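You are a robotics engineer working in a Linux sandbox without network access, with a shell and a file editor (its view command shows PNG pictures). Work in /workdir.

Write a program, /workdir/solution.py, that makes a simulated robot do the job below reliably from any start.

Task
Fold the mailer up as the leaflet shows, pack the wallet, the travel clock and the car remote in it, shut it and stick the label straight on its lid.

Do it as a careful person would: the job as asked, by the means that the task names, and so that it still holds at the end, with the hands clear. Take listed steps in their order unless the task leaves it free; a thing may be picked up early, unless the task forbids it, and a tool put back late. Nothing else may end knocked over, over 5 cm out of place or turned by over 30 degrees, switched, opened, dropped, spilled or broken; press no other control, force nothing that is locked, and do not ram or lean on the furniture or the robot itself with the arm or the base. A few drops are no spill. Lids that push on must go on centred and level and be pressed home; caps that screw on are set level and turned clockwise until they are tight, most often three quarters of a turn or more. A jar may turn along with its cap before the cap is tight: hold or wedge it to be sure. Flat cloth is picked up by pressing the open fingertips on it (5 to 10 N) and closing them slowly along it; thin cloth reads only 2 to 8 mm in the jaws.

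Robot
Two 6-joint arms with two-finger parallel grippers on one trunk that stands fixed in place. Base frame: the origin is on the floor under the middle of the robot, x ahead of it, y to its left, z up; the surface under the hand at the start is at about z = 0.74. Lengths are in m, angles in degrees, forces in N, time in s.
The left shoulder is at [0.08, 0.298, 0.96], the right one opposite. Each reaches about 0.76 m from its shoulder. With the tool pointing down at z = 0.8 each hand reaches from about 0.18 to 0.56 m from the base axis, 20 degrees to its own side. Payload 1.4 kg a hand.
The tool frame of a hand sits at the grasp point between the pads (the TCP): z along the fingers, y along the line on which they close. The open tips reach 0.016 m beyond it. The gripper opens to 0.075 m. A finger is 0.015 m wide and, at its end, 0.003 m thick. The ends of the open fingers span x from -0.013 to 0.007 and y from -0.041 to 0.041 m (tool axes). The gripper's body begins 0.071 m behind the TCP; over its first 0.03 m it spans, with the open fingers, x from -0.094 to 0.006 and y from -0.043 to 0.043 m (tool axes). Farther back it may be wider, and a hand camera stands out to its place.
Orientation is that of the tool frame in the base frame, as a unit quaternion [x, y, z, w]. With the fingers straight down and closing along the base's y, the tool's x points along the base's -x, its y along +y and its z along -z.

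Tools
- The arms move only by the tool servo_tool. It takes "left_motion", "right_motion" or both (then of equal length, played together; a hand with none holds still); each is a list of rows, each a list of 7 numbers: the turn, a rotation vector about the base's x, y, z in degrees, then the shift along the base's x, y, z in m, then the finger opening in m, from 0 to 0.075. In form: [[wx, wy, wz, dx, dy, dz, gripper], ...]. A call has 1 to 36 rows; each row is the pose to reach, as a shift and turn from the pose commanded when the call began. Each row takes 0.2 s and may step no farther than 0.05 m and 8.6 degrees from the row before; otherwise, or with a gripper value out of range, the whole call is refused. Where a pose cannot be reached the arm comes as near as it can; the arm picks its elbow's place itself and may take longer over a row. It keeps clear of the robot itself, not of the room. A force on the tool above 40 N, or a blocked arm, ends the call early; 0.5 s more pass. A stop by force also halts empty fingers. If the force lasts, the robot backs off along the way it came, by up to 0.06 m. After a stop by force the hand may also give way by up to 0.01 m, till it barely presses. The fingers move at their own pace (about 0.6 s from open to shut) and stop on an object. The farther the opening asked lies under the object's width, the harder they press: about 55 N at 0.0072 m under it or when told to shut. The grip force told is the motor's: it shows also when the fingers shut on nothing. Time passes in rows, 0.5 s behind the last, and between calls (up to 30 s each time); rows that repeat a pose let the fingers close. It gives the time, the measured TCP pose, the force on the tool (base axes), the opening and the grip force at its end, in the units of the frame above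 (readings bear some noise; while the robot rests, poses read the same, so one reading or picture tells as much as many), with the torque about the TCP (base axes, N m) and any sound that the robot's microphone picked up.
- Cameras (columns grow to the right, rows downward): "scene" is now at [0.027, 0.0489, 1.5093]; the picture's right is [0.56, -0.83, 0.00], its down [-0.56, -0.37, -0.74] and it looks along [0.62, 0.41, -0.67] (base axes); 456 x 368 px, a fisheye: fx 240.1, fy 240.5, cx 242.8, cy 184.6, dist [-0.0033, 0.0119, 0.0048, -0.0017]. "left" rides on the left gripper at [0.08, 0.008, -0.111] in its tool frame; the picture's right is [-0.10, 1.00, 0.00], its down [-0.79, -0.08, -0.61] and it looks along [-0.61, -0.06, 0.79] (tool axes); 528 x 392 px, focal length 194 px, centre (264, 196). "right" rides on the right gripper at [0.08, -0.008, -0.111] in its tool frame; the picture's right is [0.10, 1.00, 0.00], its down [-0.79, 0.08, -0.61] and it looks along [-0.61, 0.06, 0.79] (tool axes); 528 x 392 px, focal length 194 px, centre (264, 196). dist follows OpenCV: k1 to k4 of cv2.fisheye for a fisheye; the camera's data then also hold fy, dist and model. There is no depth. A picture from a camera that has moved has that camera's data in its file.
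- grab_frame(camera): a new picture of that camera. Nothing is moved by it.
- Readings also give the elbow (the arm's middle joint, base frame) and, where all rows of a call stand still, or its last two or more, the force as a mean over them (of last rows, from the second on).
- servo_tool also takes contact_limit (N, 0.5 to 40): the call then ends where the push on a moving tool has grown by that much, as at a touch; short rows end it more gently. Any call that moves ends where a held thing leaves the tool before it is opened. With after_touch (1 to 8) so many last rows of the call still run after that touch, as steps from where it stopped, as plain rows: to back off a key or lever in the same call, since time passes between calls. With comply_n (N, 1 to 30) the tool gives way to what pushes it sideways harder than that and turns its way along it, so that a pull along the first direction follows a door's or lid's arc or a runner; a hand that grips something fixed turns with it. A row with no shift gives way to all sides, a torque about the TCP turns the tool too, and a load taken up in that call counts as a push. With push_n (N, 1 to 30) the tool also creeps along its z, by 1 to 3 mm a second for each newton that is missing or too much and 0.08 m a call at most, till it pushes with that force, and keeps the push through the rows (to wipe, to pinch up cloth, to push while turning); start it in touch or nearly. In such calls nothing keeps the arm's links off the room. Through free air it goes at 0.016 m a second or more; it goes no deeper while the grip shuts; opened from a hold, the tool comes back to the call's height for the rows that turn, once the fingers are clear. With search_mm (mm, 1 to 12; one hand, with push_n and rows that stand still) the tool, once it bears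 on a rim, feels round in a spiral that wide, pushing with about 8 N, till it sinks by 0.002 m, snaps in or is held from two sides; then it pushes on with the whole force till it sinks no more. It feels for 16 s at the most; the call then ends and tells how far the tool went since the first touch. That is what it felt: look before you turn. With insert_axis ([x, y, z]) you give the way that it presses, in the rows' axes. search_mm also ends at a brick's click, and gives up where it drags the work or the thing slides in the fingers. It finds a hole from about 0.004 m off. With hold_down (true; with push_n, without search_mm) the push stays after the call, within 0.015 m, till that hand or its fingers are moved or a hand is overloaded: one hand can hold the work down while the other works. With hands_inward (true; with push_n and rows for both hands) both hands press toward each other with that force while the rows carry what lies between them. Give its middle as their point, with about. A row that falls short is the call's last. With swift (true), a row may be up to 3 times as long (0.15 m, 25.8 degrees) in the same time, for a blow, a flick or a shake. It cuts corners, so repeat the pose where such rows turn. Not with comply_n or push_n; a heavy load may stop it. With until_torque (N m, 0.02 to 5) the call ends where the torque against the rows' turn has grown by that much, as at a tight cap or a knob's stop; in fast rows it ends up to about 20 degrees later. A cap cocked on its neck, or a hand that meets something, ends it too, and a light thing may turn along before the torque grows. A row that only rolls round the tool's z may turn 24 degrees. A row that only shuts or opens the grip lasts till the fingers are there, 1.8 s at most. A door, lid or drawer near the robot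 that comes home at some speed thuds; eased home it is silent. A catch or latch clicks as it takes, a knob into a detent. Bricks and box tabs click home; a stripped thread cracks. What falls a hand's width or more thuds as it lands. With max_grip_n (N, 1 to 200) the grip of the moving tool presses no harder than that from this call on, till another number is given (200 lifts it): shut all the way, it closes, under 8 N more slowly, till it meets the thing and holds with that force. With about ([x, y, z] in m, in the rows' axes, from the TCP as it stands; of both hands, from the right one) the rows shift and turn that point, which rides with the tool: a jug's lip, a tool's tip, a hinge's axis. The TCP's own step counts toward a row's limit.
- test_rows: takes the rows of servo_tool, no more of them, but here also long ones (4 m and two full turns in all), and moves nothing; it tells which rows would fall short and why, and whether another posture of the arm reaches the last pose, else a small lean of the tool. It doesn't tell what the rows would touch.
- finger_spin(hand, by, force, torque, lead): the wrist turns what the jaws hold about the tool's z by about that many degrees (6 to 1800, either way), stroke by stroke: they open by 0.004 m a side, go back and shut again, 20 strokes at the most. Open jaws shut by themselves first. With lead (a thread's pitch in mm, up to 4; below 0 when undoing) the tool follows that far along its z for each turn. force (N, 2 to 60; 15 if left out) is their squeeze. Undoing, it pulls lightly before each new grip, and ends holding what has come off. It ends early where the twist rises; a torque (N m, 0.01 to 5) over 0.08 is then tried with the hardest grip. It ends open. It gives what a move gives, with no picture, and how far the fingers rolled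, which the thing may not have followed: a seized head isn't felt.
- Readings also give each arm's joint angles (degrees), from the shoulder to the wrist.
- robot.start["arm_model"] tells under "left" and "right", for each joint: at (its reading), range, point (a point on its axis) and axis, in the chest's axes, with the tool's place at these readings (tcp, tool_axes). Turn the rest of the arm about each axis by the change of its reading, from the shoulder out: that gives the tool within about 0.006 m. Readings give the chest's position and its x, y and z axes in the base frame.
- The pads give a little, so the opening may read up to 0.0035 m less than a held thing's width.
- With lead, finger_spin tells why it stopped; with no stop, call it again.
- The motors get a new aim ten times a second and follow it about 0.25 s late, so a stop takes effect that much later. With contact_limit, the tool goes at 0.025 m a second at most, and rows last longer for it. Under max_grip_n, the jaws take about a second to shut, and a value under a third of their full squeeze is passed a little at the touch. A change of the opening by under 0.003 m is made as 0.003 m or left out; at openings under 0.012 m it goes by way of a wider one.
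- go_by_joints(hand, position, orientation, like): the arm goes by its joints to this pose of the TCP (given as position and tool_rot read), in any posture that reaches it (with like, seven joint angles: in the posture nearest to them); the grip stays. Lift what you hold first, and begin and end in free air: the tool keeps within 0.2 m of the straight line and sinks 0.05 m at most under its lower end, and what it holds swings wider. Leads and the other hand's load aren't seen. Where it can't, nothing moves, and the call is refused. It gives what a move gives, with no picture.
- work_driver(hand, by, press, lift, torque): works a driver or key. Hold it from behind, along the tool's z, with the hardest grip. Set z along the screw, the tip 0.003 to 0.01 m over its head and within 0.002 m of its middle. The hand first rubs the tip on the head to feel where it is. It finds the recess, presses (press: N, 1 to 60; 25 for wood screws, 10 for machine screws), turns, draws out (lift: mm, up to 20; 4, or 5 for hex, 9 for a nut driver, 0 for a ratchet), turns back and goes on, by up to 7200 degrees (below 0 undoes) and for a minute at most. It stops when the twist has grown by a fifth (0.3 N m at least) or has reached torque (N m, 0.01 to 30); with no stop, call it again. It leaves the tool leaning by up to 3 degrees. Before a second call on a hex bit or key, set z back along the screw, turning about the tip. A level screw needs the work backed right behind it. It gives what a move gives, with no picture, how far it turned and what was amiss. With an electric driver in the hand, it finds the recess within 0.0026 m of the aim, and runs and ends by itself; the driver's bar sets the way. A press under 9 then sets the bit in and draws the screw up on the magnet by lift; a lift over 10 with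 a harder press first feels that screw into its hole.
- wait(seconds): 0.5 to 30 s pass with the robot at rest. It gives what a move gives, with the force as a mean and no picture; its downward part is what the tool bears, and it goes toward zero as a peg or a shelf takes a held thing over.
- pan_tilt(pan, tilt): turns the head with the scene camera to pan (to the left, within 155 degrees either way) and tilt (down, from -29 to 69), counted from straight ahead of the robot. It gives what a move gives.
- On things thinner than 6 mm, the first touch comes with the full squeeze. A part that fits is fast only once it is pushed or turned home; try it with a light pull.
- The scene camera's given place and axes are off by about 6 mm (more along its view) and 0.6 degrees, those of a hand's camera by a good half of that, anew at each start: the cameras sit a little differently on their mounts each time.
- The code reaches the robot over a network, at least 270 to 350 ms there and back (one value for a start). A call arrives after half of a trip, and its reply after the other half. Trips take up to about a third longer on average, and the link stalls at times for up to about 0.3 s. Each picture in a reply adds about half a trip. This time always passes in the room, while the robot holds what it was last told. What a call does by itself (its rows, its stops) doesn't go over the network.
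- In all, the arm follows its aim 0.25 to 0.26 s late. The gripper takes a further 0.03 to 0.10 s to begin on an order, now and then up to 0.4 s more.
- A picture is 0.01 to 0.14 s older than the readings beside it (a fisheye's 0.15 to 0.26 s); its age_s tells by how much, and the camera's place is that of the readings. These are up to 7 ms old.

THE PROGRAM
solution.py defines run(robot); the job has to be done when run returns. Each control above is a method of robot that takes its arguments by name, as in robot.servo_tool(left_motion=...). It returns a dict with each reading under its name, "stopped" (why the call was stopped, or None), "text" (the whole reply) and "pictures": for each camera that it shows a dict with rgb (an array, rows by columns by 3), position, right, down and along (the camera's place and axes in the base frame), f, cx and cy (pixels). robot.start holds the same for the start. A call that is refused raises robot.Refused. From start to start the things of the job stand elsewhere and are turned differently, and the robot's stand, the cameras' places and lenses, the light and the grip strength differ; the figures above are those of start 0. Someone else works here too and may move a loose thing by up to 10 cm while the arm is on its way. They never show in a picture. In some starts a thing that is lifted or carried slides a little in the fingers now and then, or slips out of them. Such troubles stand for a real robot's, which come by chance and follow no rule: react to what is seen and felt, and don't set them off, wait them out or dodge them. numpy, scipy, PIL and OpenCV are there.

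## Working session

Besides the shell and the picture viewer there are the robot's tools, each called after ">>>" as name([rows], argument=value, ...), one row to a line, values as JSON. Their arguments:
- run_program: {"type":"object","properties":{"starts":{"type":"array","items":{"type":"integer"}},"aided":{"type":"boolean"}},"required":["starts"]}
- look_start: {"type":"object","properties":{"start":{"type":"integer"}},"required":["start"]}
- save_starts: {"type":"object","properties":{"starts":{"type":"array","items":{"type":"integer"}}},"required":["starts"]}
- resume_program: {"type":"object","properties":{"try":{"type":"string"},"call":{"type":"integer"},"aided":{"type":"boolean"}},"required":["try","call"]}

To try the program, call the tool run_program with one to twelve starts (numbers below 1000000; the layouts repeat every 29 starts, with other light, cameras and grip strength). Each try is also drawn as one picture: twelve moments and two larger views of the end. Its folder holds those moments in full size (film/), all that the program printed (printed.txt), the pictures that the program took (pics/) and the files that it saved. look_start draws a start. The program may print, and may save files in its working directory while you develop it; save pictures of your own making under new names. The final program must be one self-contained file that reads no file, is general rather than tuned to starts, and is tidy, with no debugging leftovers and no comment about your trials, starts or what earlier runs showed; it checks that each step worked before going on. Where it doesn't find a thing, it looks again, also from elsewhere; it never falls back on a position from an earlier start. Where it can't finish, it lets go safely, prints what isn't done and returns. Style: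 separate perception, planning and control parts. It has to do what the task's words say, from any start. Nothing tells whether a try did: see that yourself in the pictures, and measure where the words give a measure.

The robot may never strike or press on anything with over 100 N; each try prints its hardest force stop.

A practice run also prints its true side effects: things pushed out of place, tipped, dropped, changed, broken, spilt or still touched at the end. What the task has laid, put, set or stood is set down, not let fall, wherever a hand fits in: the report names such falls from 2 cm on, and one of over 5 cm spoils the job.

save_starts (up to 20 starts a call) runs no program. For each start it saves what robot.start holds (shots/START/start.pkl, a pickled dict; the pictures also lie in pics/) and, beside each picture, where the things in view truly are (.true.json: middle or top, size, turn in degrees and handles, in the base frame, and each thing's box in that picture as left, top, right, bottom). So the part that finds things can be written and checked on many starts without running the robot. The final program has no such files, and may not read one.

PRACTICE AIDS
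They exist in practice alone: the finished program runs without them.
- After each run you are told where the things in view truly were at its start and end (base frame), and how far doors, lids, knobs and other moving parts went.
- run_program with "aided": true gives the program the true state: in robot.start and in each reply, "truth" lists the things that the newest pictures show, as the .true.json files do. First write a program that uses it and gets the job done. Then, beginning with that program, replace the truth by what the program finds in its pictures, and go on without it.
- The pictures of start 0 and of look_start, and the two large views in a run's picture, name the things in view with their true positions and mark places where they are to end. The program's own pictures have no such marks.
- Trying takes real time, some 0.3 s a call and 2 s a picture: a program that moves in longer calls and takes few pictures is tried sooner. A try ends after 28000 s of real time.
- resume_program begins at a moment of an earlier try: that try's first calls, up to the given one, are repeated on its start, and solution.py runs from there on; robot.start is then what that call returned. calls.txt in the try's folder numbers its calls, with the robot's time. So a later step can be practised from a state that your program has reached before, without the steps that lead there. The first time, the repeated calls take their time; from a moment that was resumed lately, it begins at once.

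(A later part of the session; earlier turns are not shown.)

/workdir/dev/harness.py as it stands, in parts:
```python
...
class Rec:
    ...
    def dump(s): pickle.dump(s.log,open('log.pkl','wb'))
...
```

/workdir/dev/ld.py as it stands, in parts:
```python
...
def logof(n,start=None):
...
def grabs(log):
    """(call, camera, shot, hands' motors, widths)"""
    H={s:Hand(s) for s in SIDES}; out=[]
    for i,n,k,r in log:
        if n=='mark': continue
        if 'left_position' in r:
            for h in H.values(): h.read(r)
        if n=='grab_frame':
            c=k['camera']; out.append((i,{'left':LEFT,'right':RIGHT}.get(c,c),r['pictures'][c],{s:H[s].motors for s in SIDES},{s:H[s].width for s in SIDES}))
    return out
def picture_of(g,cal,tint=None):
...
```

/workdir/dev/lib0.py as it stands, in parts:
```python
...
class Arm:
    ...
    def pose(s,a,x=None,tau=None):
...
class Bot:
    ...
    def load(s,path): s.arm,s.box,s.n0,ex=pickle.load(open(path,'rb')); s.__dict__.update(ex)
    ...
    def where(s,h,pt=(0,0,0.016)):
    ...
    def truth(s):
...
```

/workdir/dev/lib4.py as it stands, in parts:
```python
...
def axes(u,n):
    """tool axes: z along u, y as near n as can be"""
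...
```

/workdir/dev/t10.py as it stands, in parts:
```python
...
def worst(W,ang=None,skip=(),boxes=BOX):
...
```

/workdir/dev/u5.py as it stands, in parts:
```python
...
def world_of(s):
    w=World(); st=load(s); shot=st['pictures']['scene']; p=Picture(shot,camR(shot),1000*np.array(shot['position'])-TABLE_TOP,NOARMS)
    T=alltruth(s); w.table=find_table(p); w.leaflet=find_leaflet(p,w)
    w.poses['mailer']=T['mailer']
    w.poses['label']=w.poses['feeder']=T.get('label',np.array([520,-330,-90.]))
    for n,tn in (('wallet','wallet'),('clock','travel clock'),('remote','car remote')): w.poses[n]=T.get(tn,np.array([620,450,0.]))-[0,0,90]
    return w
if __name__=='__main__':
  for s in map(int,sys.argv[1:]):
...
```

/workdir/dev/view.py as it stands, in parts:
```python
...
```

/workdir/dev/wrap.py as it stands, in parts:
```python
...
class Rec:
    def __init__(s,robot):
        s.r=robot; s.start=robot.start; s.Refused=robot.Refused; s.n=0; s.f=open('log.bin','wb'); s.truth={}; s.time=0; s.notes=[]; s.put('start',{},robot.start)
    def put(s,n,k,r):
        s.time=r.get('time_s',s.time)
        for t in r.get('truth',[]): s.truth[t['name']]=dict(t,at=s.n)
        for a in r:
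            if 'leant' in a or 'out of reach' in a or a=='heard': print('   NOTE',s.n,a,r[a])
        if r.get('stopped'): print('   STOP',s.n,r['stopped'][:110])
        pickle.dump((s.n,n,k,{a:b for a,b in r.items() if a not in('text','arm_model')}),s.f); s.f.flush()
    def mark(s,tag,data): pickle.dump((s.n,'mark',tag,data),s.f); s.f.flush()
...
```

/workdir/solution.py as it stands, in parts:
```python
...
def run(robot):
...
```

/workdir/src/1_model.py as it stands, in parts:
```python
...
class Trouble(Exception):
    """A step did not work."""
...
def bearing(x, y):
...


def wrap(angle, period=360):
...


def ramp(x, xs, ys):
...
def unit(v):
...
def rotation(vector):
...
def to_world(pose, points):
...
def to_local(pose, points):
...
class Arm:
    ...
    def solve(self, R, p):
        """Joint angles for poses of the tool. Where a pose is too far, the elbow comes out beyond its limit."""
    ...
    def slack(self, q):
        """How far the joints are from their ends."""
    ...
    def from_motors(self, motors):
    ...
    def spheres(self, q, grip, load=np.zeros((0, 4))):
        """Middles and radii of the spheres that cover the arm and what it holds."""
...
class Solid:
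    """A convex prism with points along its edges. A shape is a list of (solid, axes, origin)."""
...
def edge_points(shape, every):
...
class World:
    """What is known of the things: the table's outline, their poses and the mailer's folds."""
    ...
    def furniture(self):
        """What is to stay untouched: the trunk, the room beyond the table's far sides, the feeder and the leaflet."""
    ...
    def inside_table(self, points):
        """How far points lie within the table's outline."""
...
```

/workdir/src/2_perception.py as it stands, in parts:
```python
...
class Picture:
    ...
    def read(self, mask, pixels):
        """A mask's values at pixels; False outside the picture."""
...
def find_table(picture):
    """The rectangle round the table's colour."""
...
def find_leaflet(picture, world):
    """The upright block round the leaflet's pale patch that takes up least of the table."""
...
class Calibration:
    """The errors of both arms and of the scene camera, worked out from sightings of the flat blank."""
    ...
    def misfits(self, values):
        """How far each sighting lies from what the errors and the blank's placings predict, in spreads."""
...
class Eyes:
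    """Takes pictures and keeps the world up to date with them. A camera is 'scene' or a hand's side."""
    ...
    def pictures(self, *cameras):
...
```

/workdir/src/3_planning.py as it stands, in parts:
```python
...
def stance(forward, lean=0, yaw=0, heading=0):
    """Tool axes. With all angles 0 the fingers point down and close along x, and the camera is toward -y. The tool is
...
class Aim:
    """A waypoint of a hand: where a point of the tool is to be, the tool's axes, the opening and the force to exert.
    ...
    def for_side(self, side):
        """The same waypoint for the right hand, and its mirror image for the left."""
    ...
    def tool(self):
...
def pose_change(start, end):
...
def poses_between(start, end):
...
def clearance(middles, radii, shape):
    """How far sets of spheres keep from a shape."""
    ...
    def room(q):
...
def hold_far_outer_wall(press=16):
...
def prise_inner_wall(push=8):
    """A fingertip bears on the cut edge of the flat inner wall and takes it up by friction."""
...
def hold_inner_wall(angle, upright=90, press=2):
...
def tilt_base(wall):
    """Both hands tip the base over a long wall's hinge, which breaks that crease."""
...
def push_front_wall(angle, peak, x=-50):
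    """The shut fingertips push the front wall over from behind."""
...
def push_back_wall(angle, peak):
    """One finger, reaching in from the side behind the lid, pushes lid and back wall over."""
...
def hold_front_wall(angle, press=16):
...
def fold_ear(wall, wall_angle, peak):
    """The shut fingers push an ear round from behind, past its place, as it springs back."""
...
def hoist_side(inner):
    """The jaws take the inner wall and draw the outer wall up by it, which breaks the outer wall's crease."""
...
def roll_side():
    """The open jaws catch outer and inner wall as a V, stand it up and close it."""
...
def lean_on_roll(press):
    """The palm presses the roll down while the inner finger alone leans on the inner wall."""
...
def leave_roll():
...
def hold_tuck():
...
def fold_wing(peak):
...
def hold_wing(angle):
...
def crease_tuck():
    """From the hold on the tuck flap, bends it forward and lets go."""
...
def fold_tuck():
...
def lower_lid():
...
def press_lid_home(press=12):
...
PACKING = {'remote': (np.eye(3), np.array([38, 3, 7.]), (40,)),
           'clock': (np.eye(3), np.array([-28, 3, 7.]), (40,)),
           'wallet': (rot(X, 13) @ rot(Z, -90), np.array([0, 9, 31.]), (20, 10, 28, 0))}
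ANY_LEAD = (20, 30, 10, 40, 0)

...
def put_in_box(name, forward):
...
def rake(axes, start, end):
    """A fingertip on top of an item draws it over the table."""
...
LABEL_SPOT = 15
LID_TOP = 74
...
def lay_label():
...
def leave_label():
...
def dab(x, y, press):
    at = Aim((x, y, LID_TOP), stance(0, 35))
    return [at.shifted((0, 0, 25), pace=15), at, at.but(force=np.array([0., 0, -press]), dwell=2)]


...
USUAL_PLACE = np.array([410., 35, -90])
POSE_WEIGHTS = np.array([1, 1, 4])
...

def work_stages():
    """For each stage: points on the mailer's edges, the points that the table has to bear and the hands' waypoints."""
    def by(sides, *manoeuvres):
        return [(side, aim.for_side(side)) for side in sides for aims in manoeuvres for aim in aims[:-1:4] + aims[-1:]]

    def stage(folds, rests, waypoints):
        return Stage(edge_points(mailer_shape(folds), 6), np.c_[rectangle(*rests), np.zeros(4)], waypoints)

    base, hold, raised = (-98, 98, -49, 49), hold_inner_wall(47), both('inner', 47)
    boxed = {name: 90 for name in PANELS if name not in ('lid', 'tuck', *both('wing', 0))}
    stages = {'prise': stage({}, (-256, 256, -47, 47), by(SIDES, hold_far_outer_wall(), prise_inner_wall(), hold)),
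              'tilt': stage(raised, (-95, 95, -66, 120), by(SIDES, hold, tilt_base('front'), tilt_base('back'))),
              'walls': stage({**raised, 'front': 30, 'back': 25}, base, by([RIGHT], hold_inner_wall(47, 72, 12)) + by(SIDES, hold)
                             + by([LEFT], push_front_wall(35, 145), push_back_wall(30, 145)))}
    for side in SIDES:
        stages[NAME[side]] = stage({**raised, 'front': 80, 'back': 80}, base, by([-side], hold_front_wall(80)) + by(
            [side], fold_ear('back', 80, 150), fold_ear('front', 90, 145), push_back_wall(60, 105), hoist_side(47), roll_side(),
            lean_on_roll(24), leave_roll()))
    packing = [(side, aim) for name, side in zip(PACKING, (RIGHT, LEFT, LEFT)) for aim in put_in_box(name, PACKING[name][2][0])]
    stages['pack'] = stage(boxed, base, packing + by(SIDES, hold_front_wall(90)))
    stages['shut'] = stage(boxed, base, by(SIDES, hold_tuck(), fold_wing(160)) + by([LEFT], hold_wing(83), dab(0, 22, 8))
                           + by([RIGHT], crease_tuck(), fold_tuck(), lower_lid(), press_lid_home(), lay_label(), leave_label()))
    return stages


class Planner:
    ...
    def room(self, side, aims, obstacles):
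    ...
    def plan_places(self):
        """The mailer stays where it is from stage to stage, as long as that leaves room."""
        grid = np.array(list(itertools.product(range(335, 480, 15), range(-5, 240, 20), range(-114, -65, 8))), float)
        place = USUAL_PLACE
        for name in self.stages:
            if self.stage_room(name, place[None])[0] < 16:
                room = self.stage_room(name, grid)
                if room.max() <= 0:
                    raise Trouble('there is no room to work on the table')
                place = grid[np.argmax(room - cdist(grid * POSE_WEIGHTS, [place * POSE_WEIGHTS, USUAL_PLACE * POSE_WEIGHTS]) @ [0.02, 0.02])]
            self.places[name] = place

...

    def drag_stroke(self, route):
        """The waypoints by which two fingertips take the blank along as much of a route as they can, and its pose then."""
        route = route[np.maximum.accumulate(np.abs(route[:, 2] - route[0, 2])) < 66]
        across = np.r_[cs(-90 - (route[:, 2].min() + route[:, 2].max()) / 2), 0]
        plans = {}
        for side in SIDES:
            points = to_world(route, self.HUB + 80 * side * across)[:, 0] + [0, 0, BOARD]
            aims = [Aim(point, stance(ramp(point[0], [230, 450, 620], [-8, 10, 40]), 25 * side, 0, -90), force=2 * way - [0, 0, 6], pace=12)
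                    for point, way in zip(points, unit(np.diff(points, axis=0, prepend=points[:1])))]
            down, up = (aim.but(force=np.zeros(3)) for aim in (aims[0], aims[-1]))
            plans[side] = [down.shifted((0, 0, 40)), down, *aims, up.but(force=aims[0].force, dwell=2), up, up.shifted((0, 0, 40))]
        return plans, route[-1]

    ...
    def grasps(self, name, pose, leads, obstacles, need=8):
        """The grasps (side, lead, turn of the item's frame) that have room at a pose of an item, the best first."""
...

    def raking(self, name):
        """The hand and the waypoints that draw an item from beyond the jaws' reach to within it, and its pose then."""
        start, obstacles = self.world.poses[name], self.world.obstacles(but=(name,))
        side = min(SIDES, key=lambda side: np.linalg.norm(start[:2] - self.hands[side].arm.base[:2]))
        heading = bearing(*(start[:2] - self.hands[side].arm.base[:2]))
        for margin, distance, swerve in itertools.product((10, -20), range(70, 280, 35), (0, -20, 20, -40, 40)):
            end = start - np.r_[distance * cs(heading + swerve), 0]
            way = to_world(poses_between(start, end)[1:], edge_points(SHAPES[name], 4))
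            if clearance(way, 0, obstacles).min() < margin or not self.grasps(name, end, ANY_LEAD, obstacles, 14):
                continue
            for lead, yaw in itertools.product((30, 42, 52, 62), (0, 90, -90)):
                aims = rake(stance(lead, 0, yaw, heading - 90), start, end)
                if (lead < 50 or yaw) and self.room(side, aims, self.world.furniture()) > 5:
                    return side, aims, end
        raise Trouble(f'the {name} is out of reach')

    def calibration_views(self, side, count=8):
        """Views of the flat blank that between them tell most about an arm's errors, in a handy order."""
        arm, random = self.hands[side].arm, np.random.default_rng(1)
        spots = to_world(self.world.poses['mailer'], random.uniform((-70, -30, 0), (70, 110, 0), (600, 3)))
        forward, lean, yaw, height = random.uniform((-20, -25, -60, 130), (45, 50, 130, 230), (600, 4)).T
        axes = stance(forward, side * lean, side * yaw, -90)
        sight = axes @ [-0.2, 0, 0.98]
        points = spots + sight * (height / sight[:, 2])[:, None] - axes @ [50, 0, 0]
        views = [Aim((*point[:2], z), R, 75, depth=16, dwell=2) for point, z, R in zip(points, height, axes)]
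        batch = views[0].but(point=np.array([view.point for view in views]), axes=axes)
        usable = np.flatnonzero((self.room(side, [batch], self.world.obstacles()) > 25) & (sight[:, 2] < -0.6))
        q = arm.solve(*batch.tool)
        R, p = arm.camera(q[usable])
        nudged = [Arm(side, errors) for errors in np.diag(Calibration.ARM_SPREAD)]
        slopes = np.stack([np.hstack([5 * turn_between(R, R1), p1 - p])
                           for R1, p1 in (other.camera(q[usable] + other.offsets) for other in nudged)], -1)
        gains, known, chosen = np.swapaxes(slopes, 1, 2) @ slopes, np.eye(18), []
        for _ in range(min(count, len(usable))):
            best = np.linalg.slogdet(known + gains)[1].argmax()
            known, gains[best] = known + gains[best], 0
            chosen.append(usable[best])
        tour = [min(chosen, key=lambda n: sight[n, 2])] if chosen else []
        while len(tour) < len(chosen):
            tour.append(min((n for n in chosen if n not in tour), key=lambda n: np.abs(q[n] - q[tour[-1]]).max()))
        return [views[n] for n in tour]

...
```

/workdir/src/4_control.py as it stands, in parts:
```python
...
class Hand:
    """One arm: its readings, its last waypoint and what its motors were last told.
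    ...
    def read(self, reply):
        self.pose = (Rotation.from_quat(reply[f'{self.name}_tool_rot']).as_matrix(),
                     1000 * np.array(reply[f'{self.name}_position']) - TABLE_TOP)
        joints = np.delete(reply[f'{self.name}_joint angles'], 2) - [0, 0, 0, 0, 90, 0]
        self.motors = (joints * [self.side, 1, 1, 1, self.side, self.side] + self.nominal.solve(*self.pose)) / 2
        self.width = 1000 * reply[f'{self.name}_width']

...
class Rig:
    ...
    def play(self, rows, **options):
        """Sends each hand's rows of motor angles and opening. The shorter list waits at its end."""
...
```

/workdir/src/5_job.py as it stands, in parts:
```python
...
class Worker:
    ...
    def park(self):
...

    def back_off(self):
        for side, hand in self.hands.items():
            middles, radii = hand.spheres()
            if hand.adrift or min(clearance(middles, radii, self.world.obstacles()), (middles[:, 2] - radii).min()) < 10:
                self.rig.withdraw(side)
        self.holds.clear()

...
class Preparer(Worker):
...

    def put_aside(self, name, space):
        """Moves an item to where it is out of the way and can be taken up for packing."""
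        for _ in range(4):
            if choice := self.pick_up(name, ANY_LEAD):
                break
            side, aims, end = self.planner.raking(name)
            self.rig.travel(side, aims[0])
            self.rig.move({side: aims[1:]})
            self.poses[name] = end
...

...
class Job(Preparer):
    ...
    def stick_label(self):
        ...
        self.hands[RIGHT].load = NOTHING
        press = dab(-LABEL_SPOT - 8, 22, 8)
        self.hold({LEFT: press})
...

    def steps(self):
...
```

```bash
cd /workdir/dev; cat > mock.py <<'EOF'
from ld import *
from u5 import world_of
import traceback,os
def surveyed(s):
    w=world_of(s); f=f'/workdir/dev/worlds/{s}.pkl'
    if os.path.exists(f):
        w.table,lf=pickle.load(open(f,'rb')); w.leaflet=[(Solid(o,0,270,50),R,t) for o,R,t in lf]
    else: w.leaflet=[]
    return w
class Fake:
    class Refused(Exception): pass
    def __init__(s,st):
        s.start={k:v for k,v in st.items() if k!='pictures'}; s.H={k:Hand(k) for k in SIDES}; s.t=0; s.job=None; s.n=0; s.worst={}
        for h in s.H.values(): h.read(st); h.g=75; h.obj=0
    def reply(s):
        r={'stopped':None}
        for k,h in s.H.items():
            R,p=h.pose; q=h.nominal.solve(R,p); r[h.name+'_tool_rot']=Rotation.from_matrix(R).as_quat(); r[h.name+'_position']=(p+TABLE_TOP)/1000
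            r[h.name+'_joint angles']=np.insert(q*[k,1,1,1,k,k]+[0,0,0,0,90,0],2,0); r[h.name+'_width']=max(h.g,h.obj)/1000
        s.n+=1; return r
    def note(s,key,v):
        key=(s.stage,key); s.worst[key]=min(s.worst.get(key,1e9),v)
    def servo_tool(s,**k):
        n=len(next(iter(k.values()))); s.t+=0.2*n+0.9; B={}
        for side,h in s.H.items():
            m=np.array(k.get(h.name+'_motion',[[0]*6+[h.g/1000]]*n)); R=rotation(m[:,:3])@h.pose[0]; p=h.pose[1]+1000*m[:,3:6]
            q=h.nominal.solve(R,p); a=s.job.hands[side].arm; s.note('slack',h.nominal.slack(q).min()); qq=a.from_motors(q)
            B[side]=[a.spheres(x,1000*g) for x,g in zip(qq,m[:,6])]; h.pose=R[-1],p[-1]; h.g=1000*m[-1,6]
            if h.name+'_motion' in k and 'label' in s.job.poses:
                M=np.array([b[0] for b in B[side]]); s.note('furn',clearance(M,B[side][0][1],s.job.world.furniture()).min())
        s.note('arms',min((cdist(a[0],b[0])-a[1][:,None]-b[1]).min() for a,b in zip(B[1],B[-1])))
        return s.reply()
    def go_by_joints(s,**k): s.t+=1; return s.reply()
    def pan_tilt(s,**k): s.t+=1; return s.reply()
    def wait(s,**k): s.t+=1; return s.reply()
EXPECT={'inner':47,'ear':85,'wing':84,'outer':35,'lid':90}
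def dry(start,upto=99):
    r=Fake(load(start)); r.stage='init'; job=r.job=Job(r); w=surveyed(start); job.world.table=w.table; job.world.leaflet=w.leaflet; job.poses.update(w.poses); E=job.eyes; ev=[]
    job.survey=job.park; E.calibrate=lambda c:True; E.notice_shift=lambda:0; E.pictures=lambda *c:[None]*len(c); E.find_feeder=lambda p:job.poses['label']; E.find_item=lambda n,p:job.poses[n]
    def close_up(n,side):
        if n!='label': r.H[side].obj=ITEM_SIZES[n][0]
        return True
    E.close_up=close_up
    carry=job.carry
    def c2(n,side,aims): carry(n,side,aims); r.H[side].obj=0; ev.append(f'{n[:3]}>{aims[1].point[:2].round()}')
    job.carry=c2
    for fn in ('raking','drag_stroke'):
        def mk(f,fn):
            def g(*a): ev.append(fn[:4]); return f(*a)
            return g
        setattr(job.planner,fn,mk(getattr(job.planner,fn),fn))
    def track(p,scans):
        r.t+=1.5
        for n in scans: job.folds[n]=EXPECT.get(n.split()[-1]) or (35 if job.folds[n]<20 else 82)
        return True
    E.track_mailer=track
    go=job.go_on
    def g2(pl):
        go(pl)
        if any(len(a)==1 and a[0].grip==0 and a[0].force[2]<-20 for a in pl.values()): job.rig.clicks+=1
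    job.go_on=g2; T=[]
    for title,f in job.steps()[:upto]:
        r.stage=title; t0=time.process_time()
        try: f()
        except Exception as e:
            print(start,'FAIL',title,repr(e)); 
            if not isinstance(e,Trouble): traceback.print_exc()
            break
        T.append(f'{r.t:.0f}/{time.process_time()-t0:.0f}')
    print(start,*T,'calls',r.n,*ev); print('   ',{k:tuple(map(int,v)) for k,v in job.planner.places.items() if (v!=USUAL_PLACE).any()},{f'{a[:14]}:{b}':round(float(v)) for (a,b),v in r.worst.items() if v<{'slack':1,'furn':4,'arms':6}[b]})
    return job
if __name__=='__main__':
    for s in map(int,sys.argv[1:]): dry(s)
EOF
mkdir -p worlds; python - <<'EOF'
import sys; sys.path.insert(0,'/workdir/dev')
from ld import *
D=pickle.load(open('/workdir/dev/cal96.pkl','rb'))
for s in D:
    G=grabs(logof(96,s)); cal=Calibration(); cal.errors=D[s][0]; p,_=picture_of(G[0],cal); w=World(); w.table=find_table(p); lf=find_leaflet(p,w)
    pickle.dump((w.table,[(a.outline,R,t) for a,R,t in lf]),open(f'/workdir/dev/worlds/{s}.pkl','wb'))
EOF
python mock.py 11
```

```text
11 FAIL raise the long walls ValueError('max() iterable argument is empty')
11 9/0 92/2 153/8 229/1 calls 74 clo>[324. 405.] rem>[ 576. -199.] drag
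    {'prise': (395, 35, -82), 'tilt': (380, 35, -82), 'walls': (395, -5, -82), 'right': (410, 55, -90), 'left': (410, 55, -90), 'pack': (410, 55, -90), 'shut': (410, -5, -90)} {}Traceback (most recent call last):
  File "/workdir/dev/mock.py", line 64, in dry
    try: f()
         ~^^
  File "/workdir/src/5_job.py", line 251, in raise_long_walls
    self.until(lambda: self.planner.is_placed('walls'), lambda _: self.with_inner_walls('walls', []), self.look,
    ~~~~~~~~~~^^^^^^^^^^^^^^^^^^^^^^^^^^^^^^^^^^^^^^^^^^^^^^^^^^^^^^^^^^^^^^^^^^^^^^^^^^^^^^^^^^^^^^^^^^^^^^^^^^
               'the blank does not get to its place')
               ^^^^^^^^^^^^^^^^^^^^^^^^^^^^^^^^^^^^^^
  File "/workdir/src/5_job.py", line 75, in until
    step(attempt)
    ~~~~^^^^^^^^^
  File "/workdir/src/5_job.py", line 251, in <lambda>
    self.until(lambda: self.planner.is_placed('walls'), lambda _: self.with_inner_walls('walls', []), self.look,
                                                                  ~~~~~~~~~~~~~~~~~~~~~^^^^^^^^^^^^^
  File "/workdir/src/5_job.py", line 235, in with_inner_walls
    self.go_on({side: manoeuvre for side in SIDES})
    ~~~~~~~~~~^^^^^^^^^^^^^^^^^^^^^^^^^^^^^^^^^^^^^
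  File "/workdir/dev/mock.py", line 59, in g2
    go(pl)
    ~~^^^^
  File "/workdir/src/5_job.py", line 19, in go_on
    self.rig.move({side: placed(aims, side, self.holds.get(side, self.poses['mailer'])) for side, aims in plans.items()})
    ~~~~~~~~~~~~~^^^^^^^^^^^^^^^^^^^^^^^^^^^^^^^^^^^^^^^^^^^^^^^^^^^^^^^^^^^^^^^^^^^^^^^^^^^^^^^^^^^^^^^^^^^^^^^^^^^^^^^^
  File "/workdir/src/4_control.py", line 185, in move
    self.play(rows, **options)
    ~~~~~~~~~^^^^^^^^^^^^^^^^^
  File "/workdir/src/4_control.py", line 130, in play
    count = max(map(len, rows.values()))
ValueError: max() iterable argument is empty
```

```bash
cd /workdir; python - <<'EOF'
p='src/4_control.py'; s=open(p).read()
s=s.replace("            raise\n        self.play(rows, **options)","            raise\n        if rows:\n            self.play(rows, **options)")
open(p,'w').write(s)
EOF
cd dev; (python mock.py 11 2 7 17 20 24 > /tmp/a.txt 2>&1 &  python mock.py 0 6 8 18 23 25 > /tmp/b.txt 2>&1; wait); cat /tmp/a.txt /tmp/b.txt | cut -c1-420
```

```text
11 9/0 92/1 153/7 229/1 402/1 534/1 658/1 693/6 729/0 765/1 865/1 941/0 1018/10 calls 226 clo>[324. 405.] rem>[ 576. -199.] drag rem>[417.  17.] clo>[417.  83.] wal>[410.  49.]
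    {'prise': (395, 35, -82), 'tilt': (380, 35, -82), 'walls': (395, -5, -82), 'right': (410, 55, -90), 'left': (410, 55, -90), 'pack': (410, 55, -90), 'shut': (410, -5, -90)} {'raise the long:furn': 0, 'shut the lid:arms': 3, 'stick the labe:furn': -5, 'stick the labe:arms': -28}
2 9/0 90/1 115/4 191/1 365/1 494/1 621/1 715/2 751/2 785/1 858/0 935/0 1014/4 calls 222 drag rem>[ 271. -528.] rem>[432.  -3.] clo>[432.  63.] wal>[425.  35.]
    {'walls': (380, -5, -74), 'right': (395, 15, -82), 'left': (395, 15, -82), 'pack': (425, 35, -90), 'shut': (425, 35, -90)} {'build the left:furn': 0, 'shut the lid:arms': 2, 'stick the labe:furn': -5, 'stick the labe:arms': -28}
interrupted: the wallet is out of reach
interrupted: the wallet is out of reach
interrupted: the wallet is out of reach
interrupted: the wallet is out of reach
interrupted: the wallet is out of reach
interrupted: the wallet is out of reach
7 FAIL pack the wallet Trouble('the wallet does not get into the box')
7 8/0 88/3 111/7 187/0 365/2 497/1 630/1 691/1 726/1 calls 160 drag rem>[432.  17.] clo>[432.  83.] raki raki raki raki raki raki
    {'prise': (335, 95, -90), 'tilt': (380, 115, -98), 'walls': (365, 195, -74), 'right': (380, 155, -82), 'left': (395, 75, -90), 'pack': (425, 55, -90), 'shut': (410, -5, -98)} {'raise the long:furn': -7, 'build the righ:furn': 0}
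17 11/0 95/3 136/4 212/0 387/1 514/1 640/1 702/1 738/1 774/2 846/0 923/0 1000/3 calls 220 wal>[550. 328.] drag rem>[432.  -3.] clo>[432.  63.] wal>[425.  29.]
    {'prise': (365, 55, -90), 'tilt': (380, 75, -98), 'walls': (380, 55, -90), 'right': (380, 55, -90), 'left': (380, 55, -90), 'pack': (425, 35, -90), 'shut': (425, 35, -90)} {'build the left:furn': 4, 'shut the lid:arms': 2, 'stick the labe:furn': -5, 'stick the labe:arms': -28}
20 10/0 92/1 135/4 210/0 360/1 487/1 613/1 675/1 761/8 796/6 897/1 974/0 1050/3 calls 230 rem>[ 400. -246.] drag rem>[432.  17.] raki clo>[579. 549.] clo>[432.  83.] wal>[425.  49.]
    {'prise': (395, 95, -90), 'tilt': (395, 95, -90), 'walls': (395, 95, -90), 'right': (395, 95, -90), 'left': (395, 95, -90), 'pack': (425, 55, -90), 'shut': (425, 15, -90)} {'shut the lid:arms': 2, 'stick the labe:furn': -4, 'stick the labe:arms': -27}
24 8/0 91/1 153/3 228/0 378/1 504/1 631/1 665/1 704/9 741/7 813/0 890/0 966/5 calls 208 raki rem>[ 500. -297.] drag rem>[417.  -3.] clo>[417.  63.] wal>[410.  29.]
    {} {'shut the lid:arms': 2, 'stick the labe:furn': -4, 'stick the labe:arms': -28}
0 8/0 85/1 152/11 226/0 403/1 534/1 667/1 731/5 768/2 808/1 908/1 985/0 1063/3 calls 236 rem>[ 370. -350.] drag drag rem>[432.  17.] clo>[432.  83.] wal>[425.  49.]
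    {'prise': (335, 135, -90), 'tilt': (365, 135, -98), 'walls': (380, 155, -74), 'right': (380, 155, -82), 'left': (395, 75, -90), 'pack': (425, 55, -90), 'shut': (425, 15, -90)} {'raise the long:furn': -6, 'shut the lid:arms': 2, 'stick the labe:furn': -5, 'stick the labe:arms': -27}
6 11/0 93/6 194/3 269/0 419/1 545/1 672/1 706/0 743/5 778/1 851/0 927/0 1004/5 calls 220 wal>[376. 500.] rem>[ 401. -300.] drag drag drag rem>[417.  -3.] clo>[417.  63.] wal>[410.  29.]
    {} {'shut the lid:arms': 2, 'stick the labe:furn': -4, 'stick the labe:arms': -28}
8 9/0 92/1 174/2 249/0 398/1 525/1 652/1 688/1 727/9 762/5 835/0 912/0 990/6 calls 215 wal>[476. 452.] drag drag drag rem>[417.  -3.] clo>[417.  63.] wal>[410.  29.]
    {} {'shut the lid:arms': 2, 'stick the labe:furn': -4, 'stick the labe:arms': -28}
18 8/0 85/2 110/4 186/1 365/3 491/1 625/1 695/2 732/1 770/2 842/1 919/0 997/5 calls 218 drag rem>[ 295. -150.] rem>[417.  -3.] clo>[417.  63.] wal>[410.  29.]
    {'prise': (365, 115, -82), 'tilt': (380, 75, -82), 'walls': (380, 115, -82), 'right': (380, 115, -82)} {'lay the blank :furn': -12, 'raise the long:furn': -8, 'shut the lid:arms': 2, 'stick the labe:furn': -5, 'stick the labe:arms': -28}
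23 11/0 90/1 145/12 219/0 392/1 519/1 646/1 715/6 752/1 789/1 889/1 966/0 1045/3 calls 228 rem>[475. 611.] drag rem>[432.  17.] clo>[432.  83.] wal>[425.  49.]
    {'prise': (365, 95, -98), 'tilt': (380, 95, -98), 'walls': (380, 95, -90), 'right': (380, 95, -90), 'left': (380, 95, -90), 'pack': (425, 55, -90), 'shut': (425, 15, -90)} {'raise the long:furn': -6, 'shut the lid:arms': 2, 'stick the labe:furn': -5, 'stick the labe:arms': -27}
25 8/0 88/1 153/2 228/0 378/1 504/1 631/1 667/7 706/3 743/1 816/0 893/0 971/5 calls 210 rem>[ 601. -249.] drag drag rem>[417.  -3.] clo>[417.  63.] wal>[410.  29.]
    {} {'shut the lid:arms': 2, 'stick the labe:furn': -5, 'stick the labe:arms': -28}
```

```bash
cd /workdir; python - <<'EOF'
p='src/3_planning.py'; s=open(p).read()
s=s.replace("ANY_LEAD = (20, 30, 10, 40, 0)","ANY_LEAD = (20, 30, 10, 40, 0, -12, -24)")
s=s.replace("    at = Aim((x, y, LID_TOP), stance(0, 35))\n","    at = Aim((x, y, LID_TOP), stance(0, 35, 90))\n")
s=s.replace('''        return [(side, aim.for_side(side)) for side in sides for aims in manoeuvres for aim in aims[:-1:4] + aims[-1:]]
''','''        return [(side, aim.for_side(side)) for aim in landmarks(sum(manoeuvres, [])) for side in sides]
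''')
s=s.replace('''def work_stages():''','''def landmarks(aims, spacing=22):
    """A few waypoints that stand for many: the outermost first, till every other one is near one of them."""
    marks = np.array([np.r_[aim.tool[1], 90 * aim.axes.ravel(), 2 * aim.force, aim.grip / 2] for aim in aims])
    chosen = [np.linalg.norm(marks - marks.mean(0), axis=1).argmax()]
    while (apart := cdist(marks, marks[chosen]).min(1)).max() > spacing:
        chosen.append(apart.argmax())
    return [aims[n] for n in chosen]


def work_stages():''')
a=s.index("    def raking(self, name):"); b=s.index("    def calibration_views")
s=s[:a]+'''    def raking(self, name):
        """The hand and the waypoints that draw an item to where the jaws can take it, and its pose then."""
        start, obstacles = self.world.poses[name], self.world.obstacles(but=(name,))
        side = min(SIDES, key=lambda side: np.linalg.norm(start[:2] - self.hands[side].arm.base[:2]))
        heading = bearing(*(start[:2] - self.hands[side].arm.base[:2]))
        for margin, distance, swerve in itertools.product((10, -20), range(70, 280, 35), (0, -25, 25, -50, 50, -90, 90, 180)):
            end = start - np.r_[distance * cs(heading + swerve), 0]
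            way = to_world(poses_between(start, end)[1:], edge_points(SHAPES[name], 4))
            if (clearance(way, 0, obstacles).min() < margin or self.world.inside_table(end) < 60
                    or not self.grasps(name, end, ANY_LEAD, obstacles, 14)):
                continue
            for lead, yaw in itertools.product((15, 0, 30, 42, 52, 62), (0, 90, -90)):
                aims = rake(stance(lead, 0, yaw, heading - 90), start, end)
                if (lead < 50 or yaw) and self.room(side, aims, self.world.furniture()) > 5:
                    return side, aims, end
        raise Trouble(f'the {name} is out of reach')

'''+s[b:]
open(p,'w').write(s)
p='src/5_job.py'; s=open(p).read()
s=s.replace("dab(-LABEL_SPOT - 8, 22, 8)","dab(10 - LABEL_SPOT, 22, 8)")
open(p,'w').write(s)
p='dev/mock.py'; s=open(p).read()
s=s.replace("s.note('furn',clearance(M,B[side][0][1],s.job.world.furniture()).min())","[s.note(f'F{i}{h.name[0]}',clearance(M,B[side][0][1],[o]).min()) for i,o in enumerate(s.job.world.furniture())]")
s=s.replace("{'slack':1,'furn':4,'arms':6}[b]","{'slack':1,'arms':6}.get(b,4)")
open(p,'w').write(s)
EOF
cd dev; (python mock.py 11 7 17 20  > /tmp/a.txt 2>&1 &  python mock.py 0 18 23 2 > /tmp/b.txt 2>&1; wait); cat /tmp/a.txt /tmp/b.txt | cut -c1-420
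```

```text
11 9/0 92/2 153/5 229/1 403/2 535/1 658/1 694/7 730/0 765/1 865/1 941/0 1021/2 calls 226 clo>[324. 405.] rem>[ 601. -199.] drag rem>[417.  17.] clo>[417.  83.] wal>[410.  49.]
    {'prise': (395, 35, -82), 'tilt': (395, 35, -82), 'walls': (410, -5, -82), 'right': (410, 55, -90), 'left': (410, 55, -90), 'pack': (410, 55, -90), 'shut': (410, -5, -90)} {'raise the long:F6r': 3, 'shut the lid:arms': 3, 'stick the labe:F7r': -5}
7 FAIL raise the long walls Trouble('the blank does not get to its place')
7 8/0 88/3 111/4 187/0 calls 89 drag
    {'prise': (335, 95, -90), 'tilt': (380, 115, -98), 'walls': (425, 75, -90), 'right': (425, 175, -98), 'left': (395, 15, -98), 'pack': (425, 35, -90), 'shut': (425, 35, -90)} {'raise the long:F6r': -18, 'raise the long:F7r': -19}
17 11/0 95/3 136/5 212/0 387/1 519/1 652/1 686/1 723/1 758/2 831/0 907/0 987/2 calls 217 wal>[550. 328.] drag rem>[417.  -3.] clo>[417.  63.] wal>[410.  29.]
    {'prise': (365, 55, -90), 'tilt': (380, 75, -98), 'walls': (380, 55, -90), 'right': (380, 115, -82)} {'shut the lid:arms': 2, 'stick the labe:F7r': -5}
20 10/0 92/1 136/4 211/0 360/1 487/1 614/1 675/1 761/9 796/7 897/1 974/0 1053/2 calls 230 rem>[ 401. -249.] drag rem>[432.  17.] raki clo>[579. 549.] clo>[432.  83.] wal>[425.  49.]
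    {'prise': (395, 95, -90), 'tilt': (395, 95, -90), 'walls': (395, 95, -90), 'right': (395, 95, -90), 'left': (395, 95, -90), 'pack': (425, 55, -90), 'shut': (425, 15, -90)} {'shut the lid:arms': 2, 'stick the labe:F7r': -4}
0 8/0 85/1 152/8 226/0 403/1 535/1 668/1 704/5 740/2 780/1 853/0 930/0 1010/3 calls 222 rem>[ 370. -350.] drag drag rem>[417.  37.] clo>[417. 103.] wal>[410.  69.]
    {'prise': (335, 135, -90), 'tilt': (365, 135, -98), 'walls': (395, 155, -74), 'right': (410, 155, -90), 'left': (410, 75, -90), 'pack': (410, 75, -90), 'shut': (410, 75, -90)} {'raise the long:F0r': -6, 'shut the lid:arms': 2, 'stick the labe:F7r': -5}
18 8/0 85/2 110/4 186/1 364/2 496/1 630/1 700/2 737/1 775/2 847/0 924/0 1004/4 calls 220 drag rem>[ 293. -153.] rem>[417.  -3.] clo>[417.  63.] wal>[410.  29.]
    {'prise': (365, 115, -82), 'tilt': (380, 75, -82), 'walls': (425, 95, -74), 'right': (410, 135, -90)} {'lay the blank :F0r': -12, 'lay the blank :F0l': -7, 'raise the long:F6r': -8, 'raise the long:F0l': 3, 'shut the lid:arms': 2, 'stick the labe:F7r': -5}
23 11/0 90/1 135/6 210/0 385/1 512/1 645/1 680/1 717/1 754/2 827/0 903/0 984/2 calls 216 rem>[ 339. -345.] drag rem>[417.  -3.] clo>[417.  63.] wal>[410.  29.]
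    {'prise': (365, 95, -98), 'tilt': (395, 115, -90), 'walls': (365, 95, -82), 'right': (380, 115, -82)} {'raise the long:F6r': 0, 'raise the long:F0l': 2, 'shut the lid:arms': 2, 'stick the labe:F7r': -5}
2 9/0 90/1 115/4 191/1 365/1 494/1 625/1 694/2 729/2 764/1 837/0 913/0 995/2 calls 218 drag rem>[ 271. -528.] rem>[417.  -3.] clo>[417.  63.] wal>[410.  35.]
    {'walls': (380, -5, -74), 'right': (395, 15, -82)} {'shut the lid:arms': 2, 'stick the labe:F7r': -5}
```

```bash
cd /workdir; python - <<'EOF'
p='src/3_planning.py'; s=open(p).read()
a=s.index("    stages = {'prise'"); b=s.index("    return stages")
s=s[:a]+'''    front = by(SIDES, hold_front_wall(80))
    stages = {'prise': stage({}, (-256, 256, -47, 47), by(SIDES, hold_far_outer_wall(), prise_inner_wall(), hold)),
              'tilt': stage(raised, (-95, 95, -66, 120), by(SIDES, hold, tilt_base('front'), tilt_base('back'))),
              'walls': stage({**raised, 'front': 30, 'back': 25}, base, by([RIGHT], hold_inner_wall(47, 72, 12)) + by(SIDES, hold)
                             + by([LEFT], push_front_wall(35, 145), push_back_wall(30, 145)) + front)}
    for side in SIDES:
        stages[NAME[side]] = stage({**raised, 'front': 80, 'back': 80}, base, front + by(
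            [side], fold_ear('back', 80, 150), fold_ear('front', 90, 145), push_back_wall(60, 105), hoist_side(47), roll_side(),
            lean_on_roll(24), leave_roll()))
    packing = [(side, aim) for name, side in zip(PACKING, (RIGHT, LEFT, LEFT)) for aim in put_in_box(name, PACKING[name][2][0])]
    stages['pack'] = stage(boxed, base, packing + front)
    stages['shut'] = stage(boxed, base, by(SIDES, hold_tuck(), fold_wing(160)) + by([LEFT], hold_wing(83), dab(0, 22, 8)) + front
                           + by([RIGHT], crease_tuck(), fold_tuck(), lower_lid(), press_lid_home(), lay_label(), leave_label()))
'''+s[b:]
s=s.replace('''                place = grid[np.argmax(room - cdist(grid * POSE_WEIGHTS, [place * POSE_WEIGHTS, USUAL_PLACE * POSE_WEIGHTS]) @ [0.02, 0.02])]
''','''                ways = cdist(grid * POSE_WEIGHTS, [place * POSE_WEIGHTS, USUAL_PLACE * POSE_WEIGHTS]).sum(1)
                place = grid[np.argmax(np.where(room > 0, room - 0.02 * ways, -np.inf))]
''')
s=s.replace('''            aims = [Aim(point, stance(ramp(point[0], [230, 450, 620], [-8, 10, 40]), 25 * side, 0, -90), force=2 * way - [0, 0, 6], pace=12)
                    for point, way in zip(points, unit(np.diff(points, axis=0, prepend=points[:1])))]
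''','''            axes = [stance(ramp(x, [230, 450, 620], [-10, 10, 40]), 25 * side, side * ramp(x, [230, 330], [50, 0]), -90) for x in points[:, 0]]
            ways = unit(np.diff(points, axis=0, prepend=points[:1]))
            aims = [Aim(point, R, force=2 * way - [0, 0, 6], pace=12) for point, R, way in zip(points, axes, ways)]
''')
open(p,'w').write(s)
EOF
cat > dev/devrun.py <<'EOF'
"""dev run: logs, compares vision with the truth, may put the truth in its place, checkpoints"""
import os,traceback
TN={'mailer front wall':'front','mailer back wall':'back','mailer lid':'lid','mailer tuck flap':'tuck'}
for _s in('left','right'): TN.update({f'mailer {_s} outer wall':f'{_s} outer',f'mailer {_s} wall top':f'{_s} top',f'mailer {_s} inner wall':f'{_s} inner',f'mailer {_s} lid wing':f'{_s} wing',f'mailer {_s} back ear':f'{_s} back ear',f'mailer {_s} front ear':f'{_s} front ear'})
TI={'wallet':'wallet','clock':'travel clock','remote':'car remote','label':'label','mailer':'mailer'}
def short(n): return ''.join(w[0] for w in n.split()) if ' ' in n else n[:2]
def devrun(robot,upto=99,aid=True,ck=None,after=None):
    r=W.Rec(robot); out=open('dev.txt','w',buffering=1); S={'G':None,'k':0}
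    def log(*a): print(f'{r.n:3d} {r.time:5.0f}',*a,file=out)
    r.log=log
    if ck:
        job,S=pickle.load(open(ck,'rb')); job.rig.robot=r; job.planner.stages=work_stages(); r.n=S['n']
    else: job=Job(r)
    def tp(n):
        t=r.truth.get(TI[n])
        if not t: return None
        p=np.array([1000*t['centre'][0],1000*t['centre'][1],t['yaw']-90*(n in ITEM_SIZES)])
        if S['G'] is not None:
            a,b=S['G']; p=np.r_[to_world(a,to_local(b,p*[1,1,0]))[:2],p[2]+a[2]-b[2]]
        return p
    def tf(since): return {TN[n]:t['now'] for n,t in r.truth.items() if n in TN and t['at']>=since}
    def fs(F): return ' '.join(f'{short(n)}={v:.0f}' for n,v in F.items() if abs(v)>2.5)
    def track(self,pictures,scans):
        before=(job.poses['mailer'].copy(),dict(job.folds),set(job.world.loose)); t0=time.process_time(); ok=TRACK(self,pictures,scans); F=tf(r.n-2); P=tp('mailer')
        r.mark('look',dict(before=before,scans={k:list(v) for k,v in scans.items()},pose=P,folds=F,got=(job.poses['mailer'],dict(job.folds)),holds=list(job.holds),places=[(p.axes,p.origin,p.tint) for p in pictures],arms=[np.concatenate(x) for x in zip(*(h.spheres() for h in job.hands.values()))],table=job.world.table))
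        if P is None: log('look',ok,job.poses['mailer'].round(),f'sh {self.share:.2f}',fs(job.folds)); return ok
        d=pose_change(P,job.poses['mailer']); bad={n:job.folds[n]-v for n,v in F.items() if abs(job.folds[n]-v)>4}
        log('look',list(scans),P.round(),'moved',pose_change(before[0],P).round(),fs(F),'| err',d.round(1),fs(bad),f'sh {self.share:.2f} {time.process_time()-t0:.1f}s','' if ok else 'LOST')
        if aid:
            if np.abs(d*[1,1,2]).max()>3: job.poses['mailer']=P
            job.folds.update({n:F[n] for n in bad}); return True
        return ok
    def close(self,name,side):
        b=job.poses[name]; ok=CLOSE(self,name,side); P=tp(name)
        if P is not None:
            e=lambda p:(lambda d:np.r_[d[:2],wrap(d[2],180)].round(1))(pose_change(P,p)); log('close',name,ok,'scene err',e(b),'err',e(job.poses[name]))
        return ok
    TRACK,CLOSE=Eyes.track_mailer,Eyes.close_up; Eyes.track_mailer=track; Eyes.close_up=close
    def traced(cls,name,f=lambda *a:a):
        g=getattr(cls,name)
        def h(self,*a,**k):
            log('>',name,*f(*a)); return g(self,*a,**k)
        setattr(cls,name,h)
    traced(Worker,'back_off'); traced(Preparer,'put_aside',lambda n,s:[n]); traced(Preparer,'carry',lambda n,s,a:[n,s,a[1].point.round(),'w',round(job.hands[s].width,1)]); traced(Planner,'raking'); traced(Planner,'drag_stroke',lambda ro:[ro[0].round(),ro[-1].round()])
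    steps=job.steps(); res='OK'
    try:
        for k in range(S['k'],min(upto,len(steps))):
            title,f=steps[k]; S.update(k=k,n=r.n); job.rig.robot=None; pickle.dump((job,S),open(f'ck{k}.pkl','wb')); job.rig.robot=r; log('==',k,title)
            f()
            if k==1:
                T=tp('mailer'); log('cal',job.eyes.misfits.round(1),job.eyes.calibration.errors.round(1),len(job.eyes.calibration.placings))
                if T is not None: S['G']=(job.poses['mailer'].copy(),T); log('gauge',pose_change(T,job.poses['mailer']).round(1))
            if k==2: log('places',{k:tuple(map(int,v)) for k,v in job.planner.places.items()})
        if after: after(job,r,log)
    except Exception as e:
        res=f'FAIL {title}: {e!r}'; log(res,traceback.format_exc() if not isinstance(e,Trouble) else '')
    try: job.back_off(); job.eyes.pictures('scene',*SIDES); log('end',fs(tf(r.n-2))); job.park()
    except Exception as e: log('park',repr(e))
    print(res,round(r.time)); log('END',res)
EOF
python - <<'EOF'
p='/workdir/dev/wrap.py'; s=open(p).read()
s=s.replace("s.notes=[];","s.log=print;").replace("print('   NOTE',s.n,a,r[a])","s.log('   NOTE',a,r[a])").replace("print('   STOP',s.n,r['stopped'][:110])","s.log('   STOP',r['stopped'][:110])")
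open(p,'w').write(s)
EOF
cat > dev/mk.sh <<'EOF'
#!/bin/bash
# dev build: mk.sh "devrun arguments" [extra file]
cd /workdir
{ cat src/[0-9]*.py; echo; echo "import sys,time,pickle; sys.path.insert(0,'/workdir/dev'); import wrap as W; np.set_printoptions(suppress=True,precision=2,linewidth=400); cv2.setNumThreads(1)"
  echo "import types; _m=types.ModuleType('sol'); _m.__dict__.update(globals()); sys.modules['sol']=_m"
  echo "for _v in list(globals().values()):"; echo "    if isinstance(_v,type) and _v.__module__==__name__: _v.__module__='sol'"
  cat dev/devrun.py; [ -n "$2" ] && cat $2; echo "def run(robot): devrun(robot,$1)"; } > solution.py
python -m py_compile solution.py
EOF
chmod +x dev/mk.sh; dev/mk.sh "upto=5"; cd dev; python mock.py 7 | cut -c1-400
```

```text
7 8/0 88/3 111/4 187/0 364/1 494/1 630/1 691/1 726/1 796/2 868/0 945/0 1026/2 calls 226 drag rem>[432.  -3.] clo>[432.  63.] wal>[243. 493.] wal>[425.  32.]
    {'prise': (335, 95, -90), 'tilt': (380, 115, -98), 'walls': (365, 175, -82), 'right': (425, 175, -98), 'left': (395, 15, -98), 'pack': (425, 35, -90), 'shut': (425, 35, -90)} {'raise the long:slack': 0, 'raise the long:F6r': -5, 'raise the long:F0l': 3, 'build the righ:arms': -5, 'shut the lid:arms': 2, 'stick the labe:F7r': -5}
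```

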